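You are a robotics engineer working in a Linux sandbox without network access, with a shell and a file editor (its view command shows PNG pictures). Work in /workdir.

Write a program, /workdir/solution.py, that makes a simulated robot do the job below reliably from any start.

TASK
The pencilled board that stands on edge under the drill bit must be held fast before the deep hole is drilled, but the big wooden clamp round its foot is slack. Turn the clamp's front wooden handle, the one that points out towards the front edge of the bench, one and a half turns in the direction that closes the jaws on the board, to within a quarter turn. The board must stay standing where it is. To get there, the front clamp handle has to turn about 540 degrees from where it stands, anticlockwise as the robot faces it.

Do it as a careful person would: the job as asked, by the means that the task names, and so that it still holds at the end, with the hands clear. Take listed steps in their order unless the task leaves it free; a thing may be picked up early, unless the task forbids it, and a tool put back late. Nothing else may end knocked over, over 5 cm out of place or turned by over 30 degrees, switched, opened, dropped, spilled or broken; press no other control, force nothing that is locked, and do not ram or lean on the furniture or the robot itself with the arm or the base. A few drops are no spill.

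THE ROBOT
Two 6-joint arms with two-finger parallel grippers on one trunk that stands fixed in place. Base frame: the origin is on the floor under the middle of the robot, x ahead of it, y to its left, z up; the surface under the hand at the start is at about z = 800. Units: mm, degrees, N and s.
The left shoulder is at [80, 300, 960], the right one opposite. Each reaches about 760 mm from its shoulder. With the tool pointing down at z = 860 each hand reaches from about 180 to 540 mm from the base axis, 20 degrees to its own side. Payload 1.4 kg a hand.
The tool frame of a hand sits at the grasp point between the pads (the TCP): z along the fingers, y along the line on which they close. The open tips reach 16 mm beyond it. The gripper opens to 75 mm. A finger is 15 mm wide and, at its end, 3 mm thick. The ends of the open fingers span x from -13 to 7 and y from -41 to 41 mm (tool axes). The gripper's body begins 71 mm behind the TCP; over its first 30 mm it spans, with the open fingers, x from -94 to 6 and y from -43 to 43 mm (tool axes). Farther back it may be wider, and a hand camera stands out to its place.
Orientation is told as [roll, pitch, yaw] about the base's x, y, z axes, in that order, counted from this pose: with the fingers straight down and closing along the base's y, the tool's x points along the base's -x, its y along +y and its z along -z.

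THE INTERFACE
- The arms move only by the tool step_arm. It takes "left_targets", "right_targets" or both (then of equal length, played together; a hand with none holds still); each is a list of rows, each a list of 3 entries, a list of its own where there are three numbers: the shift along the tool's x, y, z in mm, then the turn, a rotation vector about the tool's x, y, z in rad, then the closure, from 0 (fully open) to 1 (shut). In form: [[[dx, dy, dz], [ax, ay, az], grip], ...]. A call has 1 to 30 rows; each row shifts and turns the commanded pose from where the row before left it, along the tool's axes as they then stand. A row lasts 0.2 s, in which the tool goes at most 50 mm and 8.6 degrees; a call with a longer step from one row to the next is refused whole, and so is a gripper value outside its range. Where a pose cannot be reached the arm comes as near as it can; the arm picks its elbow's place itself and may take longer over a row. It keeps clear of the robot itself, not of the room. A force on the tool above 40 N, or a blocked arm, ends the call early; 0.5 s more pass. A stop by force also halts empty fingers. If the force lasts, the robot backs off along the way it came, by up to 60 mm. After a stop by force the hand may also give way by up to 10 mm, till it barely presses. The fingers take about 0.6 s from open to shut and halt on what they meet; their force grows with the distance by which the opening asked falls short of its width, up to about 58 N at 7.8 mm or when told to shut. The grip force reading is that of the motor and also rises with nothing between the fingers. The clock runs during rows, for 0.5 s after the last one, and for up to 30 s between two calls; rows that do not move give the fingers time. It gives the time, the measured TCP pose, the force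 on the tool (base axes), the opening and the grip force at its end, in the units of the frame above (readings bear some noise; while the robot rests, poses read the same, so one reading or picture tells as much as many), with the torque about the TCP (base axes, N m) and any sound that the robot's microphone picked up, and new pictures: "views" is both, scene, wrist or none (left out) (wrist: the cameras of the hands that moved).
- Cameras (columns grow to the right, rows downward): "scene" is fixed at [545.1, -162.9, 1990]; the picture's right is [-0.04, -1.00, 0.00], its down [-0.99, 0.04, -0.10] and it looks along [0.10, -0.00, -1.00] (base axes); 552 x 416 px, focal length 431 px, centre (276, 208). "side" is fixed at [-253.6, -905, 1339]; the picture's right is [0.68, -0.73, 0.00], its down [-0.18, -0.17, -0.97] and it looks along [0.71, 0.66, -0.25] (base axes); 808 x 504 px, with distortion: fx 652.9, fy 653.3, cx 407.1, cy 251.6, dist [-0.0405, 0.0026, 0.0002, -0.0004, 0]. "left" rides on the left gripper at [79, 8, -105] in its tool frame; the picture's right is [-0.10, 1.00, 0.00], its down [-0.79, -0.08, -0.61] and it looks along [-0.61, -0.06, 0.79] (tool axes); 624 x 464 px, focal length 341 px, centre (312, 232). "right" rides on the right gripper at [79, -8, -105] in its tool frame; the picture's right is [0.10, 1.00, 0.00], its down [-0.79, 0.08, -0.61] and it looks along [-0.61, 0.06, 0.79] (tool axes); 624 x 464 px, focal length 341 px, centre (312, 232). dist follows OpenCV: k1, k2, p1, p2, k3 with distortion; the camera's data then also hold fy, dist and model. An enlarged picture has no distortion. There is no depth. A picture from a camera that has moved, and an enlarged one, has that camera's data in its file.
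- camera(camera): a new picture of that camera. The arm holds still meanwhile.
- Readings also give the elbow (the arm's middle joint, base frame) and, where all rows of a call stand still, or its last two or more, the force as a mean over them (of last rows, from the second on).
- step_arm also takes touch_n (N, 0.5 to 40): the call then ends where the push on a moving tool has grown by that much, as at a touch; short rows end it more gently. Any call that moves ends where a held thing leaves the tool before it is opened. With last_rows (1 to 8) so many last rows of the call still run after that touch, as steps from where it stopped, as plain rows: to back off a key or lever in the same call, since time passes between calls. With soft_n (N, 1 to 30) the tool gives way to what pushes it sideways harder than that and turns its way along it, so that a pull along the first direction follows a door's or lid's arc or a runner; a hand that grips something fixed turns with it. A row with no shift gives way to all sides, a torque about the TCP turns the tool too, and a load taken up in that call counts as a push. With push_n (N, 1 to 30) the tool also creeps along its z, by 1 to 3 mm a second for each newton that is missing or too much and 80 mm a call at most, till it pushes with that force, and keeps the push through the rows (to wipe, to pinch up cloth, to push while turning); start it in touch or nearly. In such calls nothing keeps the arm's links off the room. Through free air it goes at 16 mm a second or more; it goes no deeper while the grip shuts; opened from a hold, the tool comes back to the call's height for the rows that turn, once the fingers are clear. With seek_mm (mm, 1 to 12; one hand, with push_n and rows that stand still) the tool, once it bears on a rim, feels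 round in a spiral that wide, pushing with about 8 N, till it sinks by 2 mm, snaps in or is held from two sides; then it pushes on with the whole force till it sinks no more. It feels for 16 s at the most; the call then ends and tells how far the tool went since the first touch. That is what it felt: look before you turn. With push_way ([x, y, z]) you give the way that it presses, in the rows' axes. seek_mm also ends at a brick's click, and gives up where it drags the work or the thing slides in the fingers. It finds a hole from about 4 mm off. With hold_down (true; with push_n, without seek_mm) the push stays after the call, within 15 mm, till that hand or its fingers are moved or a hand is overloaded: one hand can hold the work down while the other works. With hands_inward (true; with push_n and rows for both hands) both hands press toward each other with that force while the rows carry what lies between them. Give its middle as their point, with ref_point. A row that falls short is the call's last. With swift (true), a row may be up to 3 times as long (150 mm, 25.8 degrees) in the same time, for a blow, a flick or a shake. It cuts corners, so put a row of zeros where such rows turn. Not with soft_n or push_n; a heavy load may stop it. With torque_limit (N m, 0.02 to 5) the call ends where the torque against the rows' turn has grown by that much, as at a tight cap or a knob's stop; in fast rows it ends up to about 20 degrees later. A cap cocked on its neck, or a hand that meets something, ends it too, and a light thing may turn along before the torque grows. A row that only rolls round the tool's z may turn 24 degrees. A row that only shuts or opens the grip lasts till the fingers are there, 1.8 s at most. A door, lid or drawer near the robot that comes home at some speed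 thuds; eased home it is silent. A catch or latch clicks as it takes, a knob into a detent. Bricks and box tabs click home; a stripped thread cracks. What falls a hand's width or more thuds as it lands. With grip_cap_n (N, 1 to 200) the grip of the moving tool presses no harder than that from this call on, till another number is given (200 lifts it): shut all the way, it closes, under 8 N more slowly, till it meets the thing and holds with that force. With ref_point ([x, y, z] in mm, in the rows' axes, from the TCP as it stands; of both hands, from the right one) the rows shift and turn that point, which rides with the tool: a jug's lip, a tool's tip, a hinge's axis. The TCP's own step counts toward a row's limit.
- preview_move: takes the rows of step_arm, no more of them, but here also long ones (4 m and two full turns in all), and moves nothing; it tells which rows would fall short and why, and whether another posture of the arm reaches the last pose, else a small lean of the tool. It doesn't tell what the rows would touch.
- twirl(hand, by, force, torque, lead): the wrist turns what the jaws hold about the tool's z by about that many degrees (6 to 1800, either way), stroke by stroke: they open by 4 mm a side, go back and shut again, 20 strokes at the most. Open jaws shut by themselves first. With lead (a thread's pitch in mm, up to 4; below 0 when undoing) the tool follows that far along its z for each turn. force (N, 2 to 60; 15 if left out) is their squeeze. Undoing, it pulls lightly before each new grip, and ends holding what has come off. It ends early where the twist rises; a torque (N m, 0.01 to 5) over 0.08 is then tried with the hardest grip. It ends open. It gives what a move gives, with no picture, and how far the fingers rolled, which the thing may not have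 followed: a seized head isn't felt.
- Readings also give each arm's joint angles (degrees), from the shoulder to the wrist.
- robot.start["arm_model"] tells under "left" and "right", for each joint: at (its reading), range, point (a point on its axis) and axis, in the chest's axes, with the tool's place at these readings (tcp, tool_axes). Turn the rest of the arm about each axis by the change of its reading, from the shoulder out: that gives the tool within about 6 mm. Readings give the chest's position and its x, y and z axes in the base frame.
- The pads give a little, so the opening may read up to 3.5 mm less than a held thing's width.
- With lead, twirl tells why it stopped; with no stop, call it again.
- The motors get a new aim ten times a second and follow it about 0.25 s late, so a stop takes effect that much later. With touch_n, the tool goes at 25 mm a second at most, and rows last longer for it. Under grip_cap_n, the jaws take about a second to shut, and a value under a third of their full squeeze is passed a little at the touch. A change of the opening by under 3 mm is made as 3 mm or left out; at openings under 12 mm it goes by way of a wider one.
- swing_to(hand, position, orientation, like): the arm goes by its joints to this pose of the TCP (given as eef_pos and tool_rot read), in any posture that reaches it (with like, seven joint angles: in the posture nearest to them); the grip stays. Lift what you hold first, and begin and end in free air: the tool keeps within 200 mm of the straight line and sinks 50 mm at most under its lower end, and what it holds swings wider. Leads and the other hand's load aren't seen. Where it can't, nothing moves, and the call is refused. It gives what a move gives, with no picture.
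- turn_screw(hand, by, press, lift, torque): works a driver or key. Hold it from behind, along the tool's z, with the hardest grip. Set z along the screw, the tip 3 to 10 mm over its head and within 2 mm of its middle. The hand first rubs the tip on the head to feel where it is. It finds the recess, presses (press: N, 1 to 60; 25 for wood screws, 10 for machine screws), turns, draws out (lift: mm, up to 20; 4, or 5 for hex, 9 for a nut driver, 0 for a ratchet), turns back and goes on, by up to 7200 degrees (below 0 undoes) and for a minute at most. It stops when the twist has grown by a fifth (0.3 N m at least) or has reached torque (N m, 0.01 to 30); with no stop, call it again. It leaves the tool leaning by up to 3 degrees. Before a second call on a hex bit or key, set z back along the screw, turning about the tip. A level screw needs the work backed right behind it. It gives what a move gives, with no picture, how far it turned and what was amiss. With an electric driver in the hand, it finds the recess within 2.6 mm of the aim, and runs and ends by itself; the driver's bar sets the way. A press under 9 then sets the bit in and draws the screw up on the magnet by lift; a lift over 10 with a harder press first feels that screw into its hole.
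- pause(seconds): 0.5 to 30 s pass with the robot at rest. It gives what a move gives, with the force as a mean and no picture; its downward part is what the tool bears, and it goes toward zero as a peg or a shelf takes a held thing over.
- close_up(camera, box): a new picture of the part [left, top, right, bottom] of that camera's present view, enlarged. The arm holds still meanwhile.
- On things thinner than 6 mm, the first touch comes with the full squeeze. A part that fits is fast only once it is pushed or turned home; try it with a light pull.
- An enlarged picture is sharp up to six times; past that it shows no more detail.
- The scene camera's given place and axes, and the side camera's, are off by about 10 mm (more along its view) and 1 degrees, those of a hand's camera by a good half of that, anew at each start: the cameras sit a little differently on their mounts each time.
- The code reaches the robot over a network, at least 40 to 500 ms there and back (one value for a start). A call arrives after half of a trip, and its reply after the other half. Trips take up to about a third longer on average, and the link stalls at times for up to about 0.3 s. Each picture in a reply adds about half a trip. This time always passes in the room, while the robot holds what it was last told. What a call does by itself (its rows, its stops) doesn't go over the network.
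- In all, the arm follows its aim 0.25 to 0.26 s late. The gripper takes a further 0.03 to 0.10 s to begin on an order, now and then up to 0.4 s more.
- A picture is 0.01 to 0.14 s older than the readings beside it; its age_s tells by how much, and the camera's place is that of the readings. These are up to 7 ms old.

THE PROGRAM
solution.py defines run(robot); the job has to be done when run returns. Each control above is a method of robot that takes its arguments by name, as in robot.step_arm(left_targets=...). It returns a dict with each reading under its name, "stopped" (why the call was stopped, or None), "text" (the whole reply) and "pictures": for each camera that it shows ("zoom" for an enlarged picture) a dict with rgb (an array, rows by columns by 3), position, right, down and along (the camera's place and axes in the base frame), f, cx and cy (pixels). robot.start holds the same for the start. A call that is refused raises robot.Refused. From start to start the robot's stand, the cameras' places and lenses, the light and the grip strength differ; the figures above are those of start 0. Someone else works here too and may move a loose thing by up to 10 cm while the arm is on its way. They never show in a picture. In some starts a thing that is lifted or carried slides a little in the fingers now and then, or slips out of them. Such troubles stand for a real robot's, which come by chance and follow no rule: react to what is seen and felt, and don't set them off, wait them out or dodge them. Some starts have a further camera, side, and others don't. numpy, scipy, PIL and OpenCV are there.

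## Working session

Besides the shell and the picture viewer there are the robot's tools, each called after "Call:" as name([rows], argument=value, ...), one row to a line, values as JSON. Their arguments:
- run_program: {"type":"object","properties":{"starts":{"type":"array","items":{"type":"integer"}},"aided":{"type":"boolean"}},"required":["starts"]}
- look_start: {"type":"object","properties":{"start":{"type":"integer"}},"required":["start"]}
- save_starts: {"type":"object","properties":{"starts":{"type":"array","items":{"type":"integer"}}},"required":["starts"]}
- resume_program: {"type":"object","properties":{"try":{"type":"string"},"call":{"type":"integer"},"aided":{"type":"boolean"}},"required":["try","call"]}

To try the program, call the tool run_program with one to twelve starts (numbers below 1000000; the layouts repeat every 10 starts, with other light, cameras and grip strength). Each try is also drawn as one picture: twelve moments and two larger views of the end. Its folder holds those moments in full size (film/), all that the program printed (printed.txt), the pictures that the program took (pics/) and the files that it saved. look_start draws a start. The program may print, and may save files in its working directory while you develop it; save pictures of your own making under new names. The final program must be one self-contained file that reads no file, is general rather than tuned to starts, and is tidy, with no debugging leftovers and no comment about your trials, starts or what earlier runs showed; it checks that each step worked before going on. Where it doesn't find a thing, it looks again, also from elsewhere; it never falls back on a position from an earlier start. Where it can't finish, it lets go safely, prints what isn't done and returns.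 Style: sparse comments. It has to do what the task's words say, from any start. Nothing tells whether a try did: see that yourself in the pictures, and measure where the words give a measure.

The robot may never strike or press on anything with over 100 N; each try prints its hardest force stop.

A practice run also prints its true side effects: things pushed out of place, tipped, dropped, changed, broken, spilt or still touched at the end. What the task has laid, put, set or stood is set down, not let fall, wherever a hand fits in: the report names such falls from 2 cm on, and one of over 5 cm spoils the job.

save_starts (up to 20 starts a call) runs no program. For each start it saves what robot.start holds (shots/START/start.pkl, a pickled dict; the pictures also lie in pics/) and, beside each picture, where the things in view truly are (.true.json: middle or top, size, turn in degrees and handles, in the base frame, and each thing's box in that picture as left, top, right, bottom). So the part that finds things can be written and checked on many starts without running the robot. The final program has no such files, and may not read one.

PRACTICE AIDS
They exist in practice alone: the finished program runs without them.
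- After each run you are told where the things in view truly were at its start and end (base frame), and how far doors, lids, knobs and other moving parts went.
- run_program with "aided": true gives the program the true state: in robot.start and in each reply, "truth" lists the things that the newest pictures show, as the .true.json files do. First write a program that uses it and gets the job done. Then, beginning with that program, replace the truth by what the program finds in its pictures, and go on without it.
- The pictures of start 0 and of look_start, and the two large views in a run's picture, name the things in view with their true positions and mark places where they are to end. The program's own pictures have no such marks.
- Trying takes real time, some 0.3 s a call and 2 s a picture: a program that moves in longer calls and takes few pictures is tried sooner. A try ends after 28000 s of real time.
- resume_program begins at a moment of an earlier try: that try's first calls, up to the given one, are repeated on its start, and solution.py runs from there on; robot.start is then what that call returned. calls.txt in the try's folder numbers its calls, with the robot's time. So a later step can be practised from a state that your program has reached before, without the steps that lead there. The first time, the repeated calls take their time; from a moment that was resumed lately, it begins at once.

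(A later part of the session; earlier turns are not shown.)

Call:
run_program(starts=[100,211,322,433,544,655,766,877,988,1099,2461,3578])

```text
start 100: the program ran to its end; ended at 92 s after 53 calls; force stops 0; side effects: none; picture: runs/012_start100/film.png
truly, at the start (base frame, mm): front clamp handle middle [637.0, 2.0, 1040.0], turned to 540.0 degrees (shut -288.0, open 3600.0); bat pattern board middle [835.0, -187.0, 1153.0], turned -77.0 degrees; pencil middle [600.0, 350.0, 804.0], turned -82.0 degrees; clamp drawer middle [498.0, -266.0, 658.0], slid to 0.0 (shut 0.0, open 360.0); eraser middle [565.0, 470.0, 806.0], turned -95.0 degrees; small brass brush middle [599.0, 168.0, 806.0], turned -78.0 degrees; sanding drawer middle [498.0, 387.0, 658.0], slid to 0.0 (shut 0.0, open 360.0); safety goggles middle [770.0, 320.0, 837.0], turned -70.0 degrees; wooden pumpkin middle [672.0, 560.0, 819.0], turned -80.0 degrees; wood shavings middle [749.0, -93.0, 1064.0], turned -86.0 degrees; wood shavings middle [769.0, -119.0, 1064.0], turned -72.0 degrees
truly, at the end (base frame, mm): front clamp handle middle [637.0, 2.0, 1040.0], turned to 0.6 degrees (shut -288.0, open 3600.0); bat pattern board middle [835.0, -187.0, 1153.0], turned -77.0 degrees; pencil middle [600.0, 350.0, 804.0], turned -82.0 degrees; eraser middle [565.0, 470.0, 806.0], turned -95.0 degrees; small brass brush middle [599.0, 168.0, 806.0], turned -78.0 degrees; sanding drawer middle [498.0, 387.0, 658.0], slid to 0.0 (shut 0.0, open 360.0); clamp drawer middle [498.0, -266.0, 658.0], slid to 0.0 (shut 0.0, open 360.0); safety goggles middle [770.0, 320.0, 837.0], turned -70.0 degrees; wooden pumpkin middle [672.0, 560.0, 819.0], turned -80.0 degrees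; wood shavings middle [756.0, -93.0, 1064.0], turned -86.0 degrees; wood shavings middle [776.0, -118.0, 1064.0], turned -72.0 degrees; wood shavings middle [789.0, -143.0, 1065.0], turned -72.0 degrees; wood shavings middle [800.0, -170.0, 1065.0], turned -86.0 degrees; wood shavings middle [757.0, -67.0, 1065.0], turned -71.0 degrees; wood shavings middle [747.0, -42.0, 1064.0], turned -85.0 degrees; wood shavings middle [779.0, -90.0, 1065.0], turned -69.0 degrees
truly, parts that move: front clamp handle turns from -288 (shut) to 3600 (open) degrees: 540 at the start, 0.6 to 540.1 on the way, 0.6 at the end; clamp drawer slides from 0 (shut) to 360 (open) mm: 0 at the start, 0 to 0 on the way, 0 at the end; sanding drawer slides from 0 (shut) to 360 (open) mm: 0 at the start, 0 to 0 on the way, 0 at the end; handscrew jaw slides from -4 (shut) to 50 (open) mm: 7.5 at the start, 0 to 7.5 on the way, 0 at the end
The handle is turned by 539 degrees.

start 211: the program ran to its end; ended at 87 s after 53 calls; force stops 0; side effects: none; picture: runs/012_start211/film.png
truly, at the start (base frame, mm): front clamp handle middle [687.0, -48.0, 1040.0], turned to 540.0 degrees (shut -288.0, open 3600.0); bat pattern board middle [885.0, -237.0, 1153.0], turned -77.0 degrees; eraser middle [615.0, 420.0, 806.0], turned -95.0 degrees; pencil middle [650.0, 300.0, 804.0], turned -82.0 degrees; sanding drawer middle [548.0, 337.0, 658.0], slid to 0.0 (shut 0.0, open 360.0); small brass brush middle [649.0, 118.0, 806.0], turned -78.0 degrees; wooden pumpkin middle [722.0, 510.0, 819.0], turned -80.0 degrees; safety goggles middle [820.0, 270.0, 837.0], turned -70.0 degrees
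truly, at the end (base frame, mm): front clamp handle middle [686.0, -48.0, 1040.0], turned to 2.3 degrees (shut -288.0, open 3600.0); bat pattern board middle [885.0, -237.0, 1153.0], turned -77.0 degrees; eraser middle [615.0, 420.0, 806.0], turned -95.0 degrees; pencil middle [650.0, 300.0, 804.0], turned -82.0 degrees; sanding drawer middle [548.0, 337.0, 658.0], slid to 0.0 (shut 0.0, open 360.0); small brass brush middle [649.0, 118.0, 806.0], turned -78.0 degrees; wooden pumpkin middle [722.0, 510.0, 819.0], turned -80.0 degrees; safety goggles middle [820.0, 270.0, 837.0], turned -70.0 degrees
truly, parts that move: front clamp handle turns from -288 (shut) to 3600 (open) degrees: 540 at the start, 2.3 to 540 on the way, 2.3 at the end; sanding drawer slides from 0 (shut) to 360 (open) mm: 0 at the start, 0 to 0 on the way, 0 at the end; handscrew jaw slides from -4 (shut) to 50 (open) mm: 7.5 at the start, 0 to 7.5 on the way, 0 at the end
The handle is turned by 539 degrees.

start 322: the program ran to its end; ended at 99 s after 50 calls; force stops 0; side effects: none; picture: runs/012_start322/film.png
truly, at the start (base frame, mm): front clamp handle middle [587.0, 2.0, 1040.0], turned to 540.0 degrees (shut -288.0, open 3600.0); bat pattern board middle [785.0, -187.0, 1153.0], turned -77.0 degrees; pencil middle [550.0, 350.0, 804.0], turned -82.0 degrees; eraser middle [515.0, 470.0, 806.0], turned -95.0 degrees; small brass brush middle [549.0, 168.0, 806.0], turned -78.0 degrees; safety goggles middle [720.0, 320.0, 837.0], turned -70.0 degrees; wooden pumpkin middle [622.0, 560.0, 819.0], turned -80.0 degrees; wood shavings middle [699.0, -93.0, 1064.0], turned -86.0 degrees; wood shavings middle [719.0, -119.0, 1064.0], turned -72.0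 degrees; wood shavings middle [743.0, -170.0, 1065.0], turned -86.0 degrees; wood shavings middle [732.0, -143.0, 1065.0], turned -72.0 degrees; wood shavings middle [699.0, -67.0, 1065.0], turned -71.0 degrees; wood shavings middle [722.0, -90.0, 1065.0], turned -69.0 degrees; handscrew jaw middle [687.0, -12.0, 1036.0], slid to 7.5 (shut -4.0, open 50.0); marked pine slat middle [780.0, 500.0, 809.0], turned -90.0 degrees
truly, at the end (base frame, mm): front clamp handle middle [585.0, 2.0, 1040.0], turned to 1.5 degrees (shut -288.0, open 3600.0); bat pattern board middle [784.0, -187.0, 1153.0], turned -77.0 degrees; pencil middle [550.0, 350.0, 804.0], turned -82.0 degrees; small brass brush middle [549.0, 168.0, 806.0], turned -78.0 degrees; safety goggles middle [720.0, 320.0, 837.0], turned -70.0 degrees; wooden pumpkin middle [622.0, 560.0, 819.0], turned -80.0 degrees; wood shavings middle [705.0, -93.0, 1064.0], turned -86.0 degrees; wood shavings middle [725.0, -118.0, 1064.0], turned -71.0 degrees; wood shavings middle [738.0, -143.0, 1065.0], turned -72.0 degrees; wood shavings middle [749.0, -169.0, 1065.0], turned -85.0 degrees; wood shavings middle [705.0, -67.0, 1065.0], turned -71.0 degrees; wood shavings middle [728.0, -90.0, 1065.0], turned -69.0 degrees; wood shavings middle [695.0, -42.0, 1064.0], turned -85.0 degrees; handscrew jaw middle [692.0, -12.0, 1036.0], slid to 0.0 (shut -4.0, open 50.0)
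truly, parts that move: front clamp handle turns from -288 (shut) to 3600 (open) degrees: 540 at the start, 1.5 to 540 on the way, 1.5 at the end; handscrew jaw slides from -4 (shut) to 50 (open) mm: 7.5 at the start, 0 to 7.5 on the way, 0 at the end; rear clamp handle turns from -288 (shut) to 3600 (open) degrees: 540 at the start, 1.5 to 540 on the way, 1.5 at the end
The handle is turned by 539 degrees.

start 433: the program ran to its end; ended at 89 s after 50 calls; force stops 0; side effects: none; picture: runs/012_start433/film.png
truly, at the start (base frame, mm): front clamp handle middle [637.0, 2.0, 1040.0], turned to 540.0 degrees (shut -288.0, open 3600.0); bat pattern board middle [835.0, -187.0, 1153.0], turned -77.0 degrees; pencil middle [600.0, 350.0, 804.0], turned -82.0 degrees; eraser middle [565.0, 470.0, 806.0], turned -95.0 degrees; small brass brush middle [599.0, 168.0, 806.0], turned -78.0 degrees; sanding drawer middle [498.0, 387.0, 658.0], slid to 0.0 (shut 0.0, open 360.0); safety goggles middle [770.0, 320.0, 837.0], turned -70.0 degrees; wooden pumpkin middle [672.0, 560.0, 819.0], turned -80.0 degrees; wood shavings middle [799.0, -304.0, 1013.0], turned -79.0 degrees; wood shavings middle [749.0, -93.0, 1064.0], turned -86.0 degrees
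truly, at the end (base frame, mm): front clamp handle middle [638.0, 6.0, 1040.0], turned to 0.2 degrees (shut -288.0, open 3600.0); bat pattern board middle [835.0, -187.0, 1153.0], turned -78.0 degrees; pencil middle [600.0, 350.0, 804.0], turned -82.0 degrees; eraser middle [565.0, 470.0, 806.0], turned -95.0 degrees; small brass brush middle [599.0, 168.0, 806.0], turned -78.0 degrees; sanding drawer middle [498.0, 387.0, 658.0], slid to 0.0 (shut 0.0, open 360.0); safety goggles middle [770.0, 320.0, 837.0], turned -70.0 degrees; wooden pumpkin middle [672.0, 560.0, 819.0], turned -80.0 degrees; wood shavings middle [799.0, -304.0, 1013.0], turned -79.0 degrees; wood shavings middle [757.0, -90.0, 1064.0], turned -87.0 degrees; wood shavings middle [776.0, -116.0, 1064.0], turned -72.0 degrees; wood shavings middle [789.0, -141.0, 1065.0], turned -73.0 degrees; wood shavings middle [800.0, -167.0, 1065.0], turned -86.0 degrees; wood shavings middle [757.0, -64.0, 1065.0], turned -72.0 degrees
truly, parts that move: front clamp handle turns from -288 (shut) to 3600 (open) degrees: 540 at the start, 0.2 to 540 on the way, 0.2 at the end; sanding drawer slides from 0 (shut) to 360 (open) mm: 0 at the start, 0 to 0 on the way, 0 at the end; handscrew jaw slides from -4 (shut) to 50 (open) mm: 7.5 at the start, 0 to 7.5 on the way, 0 at the end
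The handle is turned by 540 degrees.

start 544: the program ran to its end; ended at 92 s after 53 calls; force stops 0; side effects: none; picture: runs/012_start544/film.png
truly, at the start (base frame, mm): front clamp handle middle [687.0, -48.0, 1040.0], turned to 540.0 degrees (shut -288.0, open 3600.0); bat pattern board middle [885.0, -237.0, 1153.0], turned -77.0 degrees; eraser middle [615.0, 420.0, 806.0], turned -95.0 degrees; pencil middle [650.0, 300.0, 804.0], turned -82.0 degrees; clamp drawer middle [548.0, -316.0, 658.0], slid to 0.0 (shut 0.0, open 360.0); sanding drawer middle [548.0, 337.0, 658.0], slid to 0.0 (shut 0.0, open 360.0); small brass brush middle [649.0, 118.0, 806.0], turned -78.0 degrees; wooden pumpkin middle [722.0, 510.0, 819.0], turned -80.0 degrees; safety goggles middle [820.0, 270.0, 837.0], turned -70.0 degrees
truly, at the end (base frame, mm): front clamp handle middle [687.0, -47.0, 1040.0], turned to 0.0 degrees (shut -288.0, open 3600.0); bat pattern board middle [885.0, -237.0, 1153.0], turned -77.0 degrees; eraser middle [615.0, 420.0, 806.0], turned -95.0 degrees; pencil middle [650.0, 300.0, 804.0], turned -82.0 degrees; sanding drawer middle [548.0, 337.0, 658.0], slid to 0.0 (shut 0.0, open 360.0); clamp drawer middle [548.0, -316.0, 658.0], slid to 0.0 (shut 0.0, open 360.0); small brass brush middle [649.0, 118.0, 806.0], turned -78.0 degrees; wooden pumpkin middle [722.0, 510.0, 819.0], turned -80.0 degrees; safety goggles middle [820.0, 270.0, 837.0], turned -70.0 degrees
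truly, parts that move: front clamp handle turns from -288 (shut) to 3600 (open) degrees: 540 at the start, 0 to 540 on the way, 0 at the end; clamp drawer slides from 0 (shut) to 360 (open) mm: 0 at the start, 0 to 0 on the way, 0 at the end; sanding drawer slides from 0 (shut) to 360 (open) mm: 0 at the start, 0 to 0 on the way, 0 at the end; handscrew jaw slides from -4 (shut) to 50 (open) mm: 7.5 at the start, 0 to 7.5 on the way, 0 at the end; rear clamp handle turns from -288 (shut) to 3600 (open) degrees: 540 at the start, 540 to 540 on the way, 540 at the end
The handle is turned by 540 degrees.

start 655: the program ran to its end; ended at 98 s after 50 calls; force stops 0; side effects: none; picture: runs/012_start655/film.png
truly, at the start (base frame, mm): front clamp handle middle [587.0, 2.0, 1040.0], turned to 540.0 degrees (shut -288.0, open 3600.0); bat pattern board middle [785.0, -187.0, 1153.0], turned -77.0 degrees; pencil middle [550.0, 350.0, 804.0], turned -82.0 degrees; eraser middle [515.0, 470.0, 806.0], turned -95.0 degrees; small brass brush middle [549.0, 168.0, 806.0], turned -78.0 degrees; clamp drawer middle [448.0, -266.0, 658.0], slid to 0.0 (shut 0.0, open 360.0); sanding drawer middle [448.0, 387.0, 658.0], slid to 0.0 (shut 0.0, open 360.0); safety goggles middle [720.0, 320.0, 837.0], turned -70.0 degrees; wooden pumpkin middle [622.0, 560.0, 819.0], turned -80.0 degrees; wood shavings middle [699.0, -93.0, 1064.0], turned -86.0 degrees; wood shavings middle [719.0, -119.0, 1064.0], turned -72.0 degrees; wood shavings middle [743.0, -170.0, 1065.0], turned -86.0 degrees; wood shavings middle [732.0, -143.0, 1065.0], turned -72.0 degrees; wood shavings middle [699.0, -67.0, 1065.0], turned -71.0 degrees; drill table top [750.0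, -161.0, 1010.0], turned -90.0 degrees; wood shavings middle [722.0, -90.0, 1065.0], turned -69.0 degrees
truly, at the end (base frame, mm): front clamp handle middle [586.0, 2.0, 1040.0], turned to 0.9 degrees (shut -288.0, open 3600.0); bat pattern board middle [785.0, -187.0, 1153.0], turned -77.0 degrees; pencil middle [550.0, 350.0, 804.0], turned -82.0 degrees; eraser middle [515.0, 470.0, 806.0], turned -95.0 degrees; small brass brush middle [549.0, 168.0, 806.0], turned -78.0 degrees; sanding drawer middle [448.0, 387.0, 658.0], slid to 0.0 (shut 0.0, open 360.0); clamp drawer middle [448.0, -266.0, 658.0], slid to 0.0 (shut 0.0, open 360.0); safety goggles middle [720.0, 320.0, 837.0], turned -70.0 degrees; wooden pumpkin middle [622.0, 560.0, 819.0], turned -80.0 degrees; wood shavings middle [706.0, -92.0, 1064.0], turned -86.0 degrees; wood shavings middle [726.0, -117.0, 1064.0], turned -71.0 degrees; wood shavings middle [739.0, -142.0, 1065.0], turned -72.0 degrees; wood shavings middle [750.0, -168.0, 1065.0], turned -85.0 degrees; wood shavings middle [706.0, -66.0, 1065.0], turned -71.0 degrees; wood shavings middle [729.0, -89.0, 1065.0], turned -68.0 degrees; drill table top [750.0, -161.0, 1010.0], turned -90.0 degrees
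truly, parts that move: front clamp handle turns from -288 (shut) to 3600 (open) degrees: 540 at the start, 0.9 to 540 on the way, 0.9 at the end; clamp drawer slides from 0 (shut) to 360 (open) mm: 0 at the start, 0 to 0 on the way, 0 at the end; sanding drawer slides from 0 (shut) to 360 (open) mm: 0 at the start, 0 to 0 on the way, 0 at the end; handscrew jaw slides from -4 (shut) to 50 (open) mm: 7.5 at the start, 0 to 7.5 on the way, 0 at the end
The handle is turned by 539 degrees.

start 766: the program ran to its end; ended at 102 s after 56 calls; force stops 0; side effects: none; picture: runs/012_start766/film.png
truly, at the start (base frame, mm): front clamp handle middle [637.0, 2.0, 1040.0], turned to 540.0 degrees (shut -288.0, open 3600.0); bat pattern board middle [835.0, -187.0, 1153.0], turned -77.0 degrees; pencil middle [600.0, 350.0, 804.0], turned -82.0 degrees; eraser middle [565.0, 470.0, 806.0], turned -95.0 degrees; small brass brush middle [599.0, 168.0, 806.0], turned -78.0 degrees; sanding drawer middle [498.0, 387.0, 658.0], slid to 0.0 (shut 0.0, open 360.0); safety goggles middle [770.0, 320.0, 837.0], turned -70.0 degrees; wooden pumpkin middle [672.0, 560.0, 819.0], turned -80.0 degrees; wood shavings middle [749.0, -93.0, 1064.0], turned -86.0 degrees
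truly, at the end (base frame, mm): front clamp handle middle [636.0, 3.0, 1040.0], turned to 2.0 degrees (shut -288.0, open 3600.0); bat pattern board middle [835.0, -187.0, 1153.0], turned -77.0 degrees; pencil middle [600.0, 350.0, 804.0], turned -82.0 degrees; eraser middle [565.0, 470.0, 806.0], turned -95.0 degrees; small brass brush middle [599.0, 168.0, 806.0], turned -78.0 degrees; sanding drawer middle [498.0, 387.0, 658.0], slid to 0.0 (shut 0.0, open 360.0); safety goggles middle [770.0, 320.0, 837.0], turned -70.0 degrees; wooden pumpkin middle [672.0, 560.0, 819.0], turned -80.0 degrees; wood shavings middle [756.0, -92.0, 1064.0], turned -86.0 degrees; wood shavings middle [776.0, -117.0, 1064.0], turned -71.0 degrees; wood shavings middle [789.0, -142.0, 1065.0], turned -72.0 degrees; wood shavings middle [800.0, -168.0, 1065.0], turned -85.0 degrees; wood shavings middle [756.0, -66.0, 1065.0], turned -71.0 degrees
truly, parts that move: front clamp handle turns from -288 (shut) to 3600 (open) degrees: 540 at the start, 2 to 540.1 on the way, 2 at the end; sanding drawer slides from 0 (shut) to 360 (open) mm: 0 at the start, 0 to 0 on the way, 0 at the end; handscrew jaw slides from -4 (shut) to 50 (open) mm: 7.5 at the start, 0 to 7.5 on the way, 0 at the end
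The handle is turned by 539 degrees.

start 877: the program ran to its end; ended at 97 s after 53 calls; force stops 0; side effects: none; picture: runs/012_start877/film.png
truly, at the start (base frame, mm): front clamp handle middle [687.0, -48.0, 1040.0], turned to 540.0 degrees (shut -288.0, open 3600.0); bat pattern board middle [885.0, -237.0, 1153.0], turned -77.0 degrees; eraser middle [615.0, 420.0, 806.0], turned -95.0 degrees; pencil middle [650.0, 300.0, 804.0], turned -82.0 degrees; clamp drawer middle [548.0, -316.0, 658.0], slid to 0.0 (shut 0.0, open 360.0); sanding drawer middle [548.0, 337.0, 658.0], slid to 0.0 (shut 0.0, open 360.0); small brass brush middle [649.0, 118.0, 806.0], turned -78.0 degrees; wooden pumpkin middle [722.0, 510.0, 819.0], turned -80.0 degrees; safety goggles middle [820.0, 270.0, 837.0], turned -70.0 degrees
truly, at the end (base frame, mm): front clamp handle middle [689.0, -42.0, 1040.0], turned to 2.4 degrees (shut -288.0, open 3600.0); bat pattern board middle [885.0, -236.0, 1153.0], turned -78.0 degrees; eraser middle [615.0, 420.0, 806.0], turned -95.0 degrees; pencil middle [650.0, 300.0, 804.0], turned -82.0 degrees; sanding drawer middle [548.0, 337.0, 658.0], slid to 0.0 (shut 0.0, open 360.0); clamp drawer middle [548.0, -316.0, 658.0], slid to 0.0 (shut 0.0, open 360.0); small brass brush middle [649.0, 118.0, 806.0], turned -78.0 degrees; wooden pumpkin middle [722.0, 510.0, 819.0], turned -80.0 degrees; safety goggles middle [820.0, 270.0, 837.0], turned -70.0 degrees
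truly, parts that move: front clamp handle turns from -288 (shut) to 3600 (open) degrees: 540 at the start, 2.4 to 540.2 on the way, 2.4 at the end; clamp drawer slides from 0 (shut) to 360 (open) mm: 0 at the start, 0 to 0 on the way, 0 at the end; sanding drawer slides from 0 (shut) to 360 (open) mm: 0 at the start, 0 to 0 on the way, 0 at the end; handscrew jaw slides from -4 (shut) to 50 (open) mm: 7.5 at the start, 0 to 7.5 on the way, 0 at the end; rear clamp handle turns from -288 (shut) to 3600 (open) degrees: 540 at the start, 540 to 540 on the way, 540 at the end
The handle is turned by 539 degrees.

start 988: the program ran to its end; ended at 88 s after 53 calls; force stops 0; side effects: none; picture: runs/012_start988/film.png
truly, at the start (base frame, mm): front clamp handle middle [587.0, 2.0, 1040.0], turned to 540.0 degrees (shut -288.0, open 3600.0); bat pattern board middle [785.0, -187.0, 1153.0], turned -77.0 degrees; pencil middle [550.0, 350.0, 804.0], turned -82.0 degrees; eraser middle [515.0, 470.0, 806.0], turned -95.0 degrees; small brass brush middle [549.0, 168.0, 806.0], turned -78.0 degrees; safety goggles middle [720.0, 320.0, 837.0], turned -70.0 degrees; wooden pumpkin middle [622.0, 560.0, 819.0], turned -80.0 degrees; wood shavings middle [699.0, -93.0, 1064.0], turned -86.0 degrees; wood shavings middle [743.0, -170.0, 1065.0], turned -86.0 degrees; wood shavings middle [719.0, -119.0, 1064.0], turned -72.0 degrees; wood shavings middle [732.0, -143.0, 1065.0], turned -72.0 degrees; wood shavings middle [699.0, -67.0, 1065.0], turned -71.0 degrees; wood shavings middle [722.0, -90.0, 1065.0], turned -69.0 degrees; wood shavings middle [690.0, -42.0, 1064.0], turned -86.0 degrees; marked pine slat middle [780.0, 500.0,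 809.0], turned -90.0 degrees; handscrew jaw middle [687.0, -12.0, 1036.0], slid to 7.5 (shut -4.0, open 50.0)
truly, at the end (base frame, mm): front clamp handle middle [586.0, 1.0, 1040.0], turned to 1.7 degrees (shut -288.0, open 3600.0); bat pattern board middle [785.0, -187.0, 1153.0], turned -77.0 degrees; pencil middle [550.0, 350.0, 804.0], turned -82.0 degrees; eraser middle [515.0, 470.0, 806.0], turned -95.0 degrees; small brass brush middle [549.0, 168.0, 806.0], turned -78.0 degrees; safety goggles middle [720.0, 320.0, 837.0], turned -70.0 degrees; wooden pumpkin middle [622.0, 560.0, 819.0], turned -80.0 degrees; wood shavings middle [706.0, -94.0, 1064.0], turned -86.0 degrees; wood shavings middle [726.0, -119.0, 1064.0], turned -71.0 degrees; wood shavings middle [739.0, -144.0, 1065.0], turned -72.0 degrees; wood shavings middle [750.0, -170.0, 1065.0], turned -85.0 degrees; wood shavings middle [706.0, -67.0, 1065.0], turned -71.0 degrees; wood shavings middle [729.0, -91.0, 1065.0], turned -69.0 degrees; wood shavings middle [696.0, -42.0, 1064.0], turned -85.0 degrees; handscrew jaw middle [693.0, -12.0, 1036.0], slid to 0.0 (shut -4.0, open 50.0); wood shavings middle [719.0, -42.0, 1065.0], turned -84.0 degrees
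truly, parts that move: front clamp handle turns from -288 (shut) to 3600 (open) degrees: 540 at the start, 1.7 to 540 on the way, 1.7 at the end; handscrew jaw slides from -4 (shut) to 50 (open) mm: 7.5 at the start, 0 to 7.5 on the way, 0 at the end
The handle is turned by 539 degrees.

start 1099: the program ran to its end; ended at 102 s after 53 calls; force stops 0; side effects: none; picture: runs/012_start1099/film.png
truly, at the start (base frame, mm): front clamp handle middle [637.0, 2.0, 1040.0], turned to 540.0 degrees (shut -288.0, open 3600.0); bat pattern board middle [835.0, -187.0, 1153.0], turned -77.0 degrees; pencil middle [600.0, 350.0, 804.0], turned -82.0 degrees; clamp drawer middle [498.0, -266.0, 658.0], slid to 0.0 (shut 0.0, open 360.0); eraser middle [565.0, 470.0, 806.0], turned -95.0 degrees; small brass brush middle [599.0, 168.0, 806.0], turned -78.0 degrees; sanding drawer middle [498.0, 387.0, 658.0], slid to 0.0 (shut 0.0, open 360.0); safety goggles middle [770.0, 320.0, 837.0], turned -70.0 degrees; wooden pumpkin middle [672.0, 560.0, 819.0], turned -80.0 degrees; wood shavings middle [799.0, -304.0, 1013.0], turned -79.0 degrees; wood shavings middle [749.0, -93.0, 1064.0], turned -86.0 degrees
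truly, at the end (base frame, mm): front clamp handle middle [635.0, 1.0, 1040.0], turned to 0.9 degrees (shut -288.0, open 3600.0); bat pattern board middle [834.0, -187.0, 1153.0], turned -77.0 degrees; clamp drawer middle [498.0, -266.0, 658.0], slid to 0.0 (shut 0.0, open 360.0); pencil middle [600.0, 350.0, 804.0], turned -82.0 degrees; eraser middle [565.0, 470.0, 806.0], turned -95.0 degrees; small brass brush middle [599.0, 168.0, 806.0], turned -78.0 degrees; sanding drawer middle [498.0, 387.0, 658.0], slid to 0.0 (shut 0.0, open 360.0); safety goggles middle [770.0, 320.0, 837.0], turned -70.0 degrees; wooden pumpkin middle [672.0, 560.0, 819.0], turned -80.0 degrees; wood shavings middle [799.0, -304.0, 1013.0], turned -79.0 degrees
truly, parts that move: front clamp handle turns from -288 (shut) to 3600 (open) degrees: 540 at the start, 0.9 to 540 on the way, 0.9 at the end; clamp drawer slides from 0 (shut) to 360 (open) mm: 0 at the start, 0 to 0 on the way, 0 at the end; sanding drawer slides from 0 (shut) to 360 (open) mm: 0 at the start, 0 to 0 on the way, 0 at the end; handscrew jaw slides from -4 (shut) to 50 (open) mm: 7.5 at the start, 0 to 7.5 on the way, 0 at the end; rear clamp handle turns from -288 (shut) to 3600 (open) degrees: 540 at the start, 1 to 540 on the way, 1 at the end
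The handle is turned by 539 degrees.

start 2461: the program ran to its end; ended at 82 s after 50 calls; force stops 0; side effects: none; picture: runs/012_start2461/film.png
truly, at the start (base frame, mm): front clamp handle middle [687.0, -48.0, 1040.0], turned to 540.0 degrees (shut -288.0, open 3600.0); bat pattern board middle [885.0, -237.0, 1153.0], turned -77.0 degrees; eraser middle [615.0, 420.0, 806.0], turned -95.0 degrees; pencil middle [650.0, 300.0, 804.0], turned -82.0 degrees; clamp drawer middle [548.0, -316.0, 658.0], slid to 0.0 (shut 0.0, open 360.0); sanding drawer middle [548.0, 337.0, 658.0], slid to 0.0 (shut 0.0, open 360.0); small brass brush middle [649.0, 118.0, 806.0], turned -78.0 degrees; wooden pumpkin middle [722.0, 510.0, 819.0], turned -80.0 degrees; safety goggles middle [820.0, 270.0, 837.0], turned -70.0 degrees
truly, at the end (base frame, mm): front clamp handle middle [686.0, -47.0, 1040.0], turned to 1.5 degrees (shut -288.0, open 3600.0); bat pattern board middle [885.0, -237.0, 1153.0], turned -77.0 degrees; eraser middle [615.0, 420.0, 806.0], turned -95.0 degrees; pencil middle [650.0, 300.0, 804.0], turned -82.0 degrees; sanding drawer middle [548.0, 337.0, 658.0], slid to 0.0 (shut 0.0, open 360.0); small brass brush middle [649.0, 118.0, 806.0], turned -78.0 degrees; clamp drawer middle [548.0, -316.0, 658.0], slid to 0.0 (shut 0.0, open 360.0); wooden pumpkin middle [722.0, 510.0, 819.0], turned -80.0 degrees; safety goggles middle [820.0, 270.0, 837.0], turned -70.0 degrees
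truly, parts that move: front clamp handle turns from -288 (shut) to 3600 (open) degrees: 540 at the start, 1.5 to 540 on the way, 1.5 at the end; clamp drawer slides from 0 (shut) to 360 (open) mm: 0 at the start, 0 to 0 on the way, 0 at the end; sanding drawer slides from 0 (shut) to 360 (open) mm: 0 at the start, 0 to 0 on the way, 0 at the end; handscrew jaw slides from -4 (shut) to 50 (open) mm: 7.5 at the start, 0 to 7.5 on the way, 0 at the end
The handle is turned by 539 degrees.

start 3578: the program ran to its end; ended at 85 s after 50 calls; force stops 0; side effects: none; picture: runs/012_start3578/film.png
truly, at the start (base frame, mm): front clamp handle middle [587.0, 2.0, 1040.0], turned to 540.0 degrees (shut -288.0, open 3600.0); bat pattern board middle [785.0, -187.0, 1153.0], turned -77.0 degrees; pencil middle [550.0, 350.0, 804.0], turned -82.0 degrees; eraser middle [515.0, 470.0, 806.0], turned -95.0 degrees; small brass brush middle [549.0, 168.0, 806.0], turned -78.0 degrees; safety goggles middle [720.0, 320.0, 837.0], turned -70.0 degrees; wooden pumpkin middle [622.0, 560.0, 819.0], turned -80.0 degrees; wood shavings middle [699.0, -93.0, 1064.0], turned -86.0 degrees; wood shavings middle [719.0, -119.0, 1064.0], turned -72.0 degrees; wood shavings middle [732.0, -143.0, 1065.0], turned -72.0 degrees; wood shavings middle [699.0, -67.0, 1065.0], turned -71.0 degrees; wood shavings middle [722.0, -90.0, 1065.0], turned -69.0 degrees; wood shavings middle [690.0, -42.0, 1064.0], turned -86.0 degrees; marked pine slat middle [780.0, 500.0, 809.0], turned -90.0 degrees; handscrew jaw middle [687.0, -12.0, 1036.0], slid to 7.5 (shut -4.0, open 50.0); wood shavings middle [712.0, -41.0, 1065.0], turned -84.0 degrees
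truly, at the end (base frame, mm): front clamp handle middle [587.0, 1.0, 1040.0], turned to 1.8 degrees (shut -288.0, open 3600.0); bat pattern board middle [785.0, -187.0, 1153.0], turned -77.0 degrees; pencil middle [550.0, 350.0, 804.0], turned -82.0 degrees; eraser middle [515.0, 470.0, 806.0], turned -95.0 degrees; small brass brush middle [549.0, 168.0, 806.0], turned -78.0 degrees; safety goggles middle [720.0, 320.0, 837.0], turned -70.0 degrees; wooden pumpkin middle [622.0, 560.0, 819.0], turned -80.0 degrees; wood shavings middle [706.0, -93.0, 1064.0], turned -86.0 degrees; wood shavings middle [726.0, -119.0, 1064.0], turned -71.0 degrees; wood shavings middle [739.0, -143.0, 1065.0], turned -72.0 degrees; wood shavings middle [706.0, -67.0, 1065.0], turned -71.0 degrees; wood shavings middle [729.0, -90.0, 1065.0], turned -69.0 degrees; wood shavings middle [697.0, -42.0, 1064.0], turned -85.0 degrees; handscrew jaw middle [693.0, -12.0, 1036.0], slid to 0.0 (shut -4.0, open 50.0); wood shavings middle [719.0, -41.0, 1065.0], turned -84.0 degrees; marked pine slat middle [780.0, 500.0, 809.0], turned -90.0 degrees
truly, parts that move: front clamp handle turns from -288 (shut) to 3600 (open) degrees: 540 at the start, 1.8 to 540 on the way, 1.8 at the end; handscrew jaw slides from -4 (shut) to 50 (open) mm: 7.5 at the start, 0 to 7.5 on the way, 0 at the end
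The handle is turned by 538 degrees.
```

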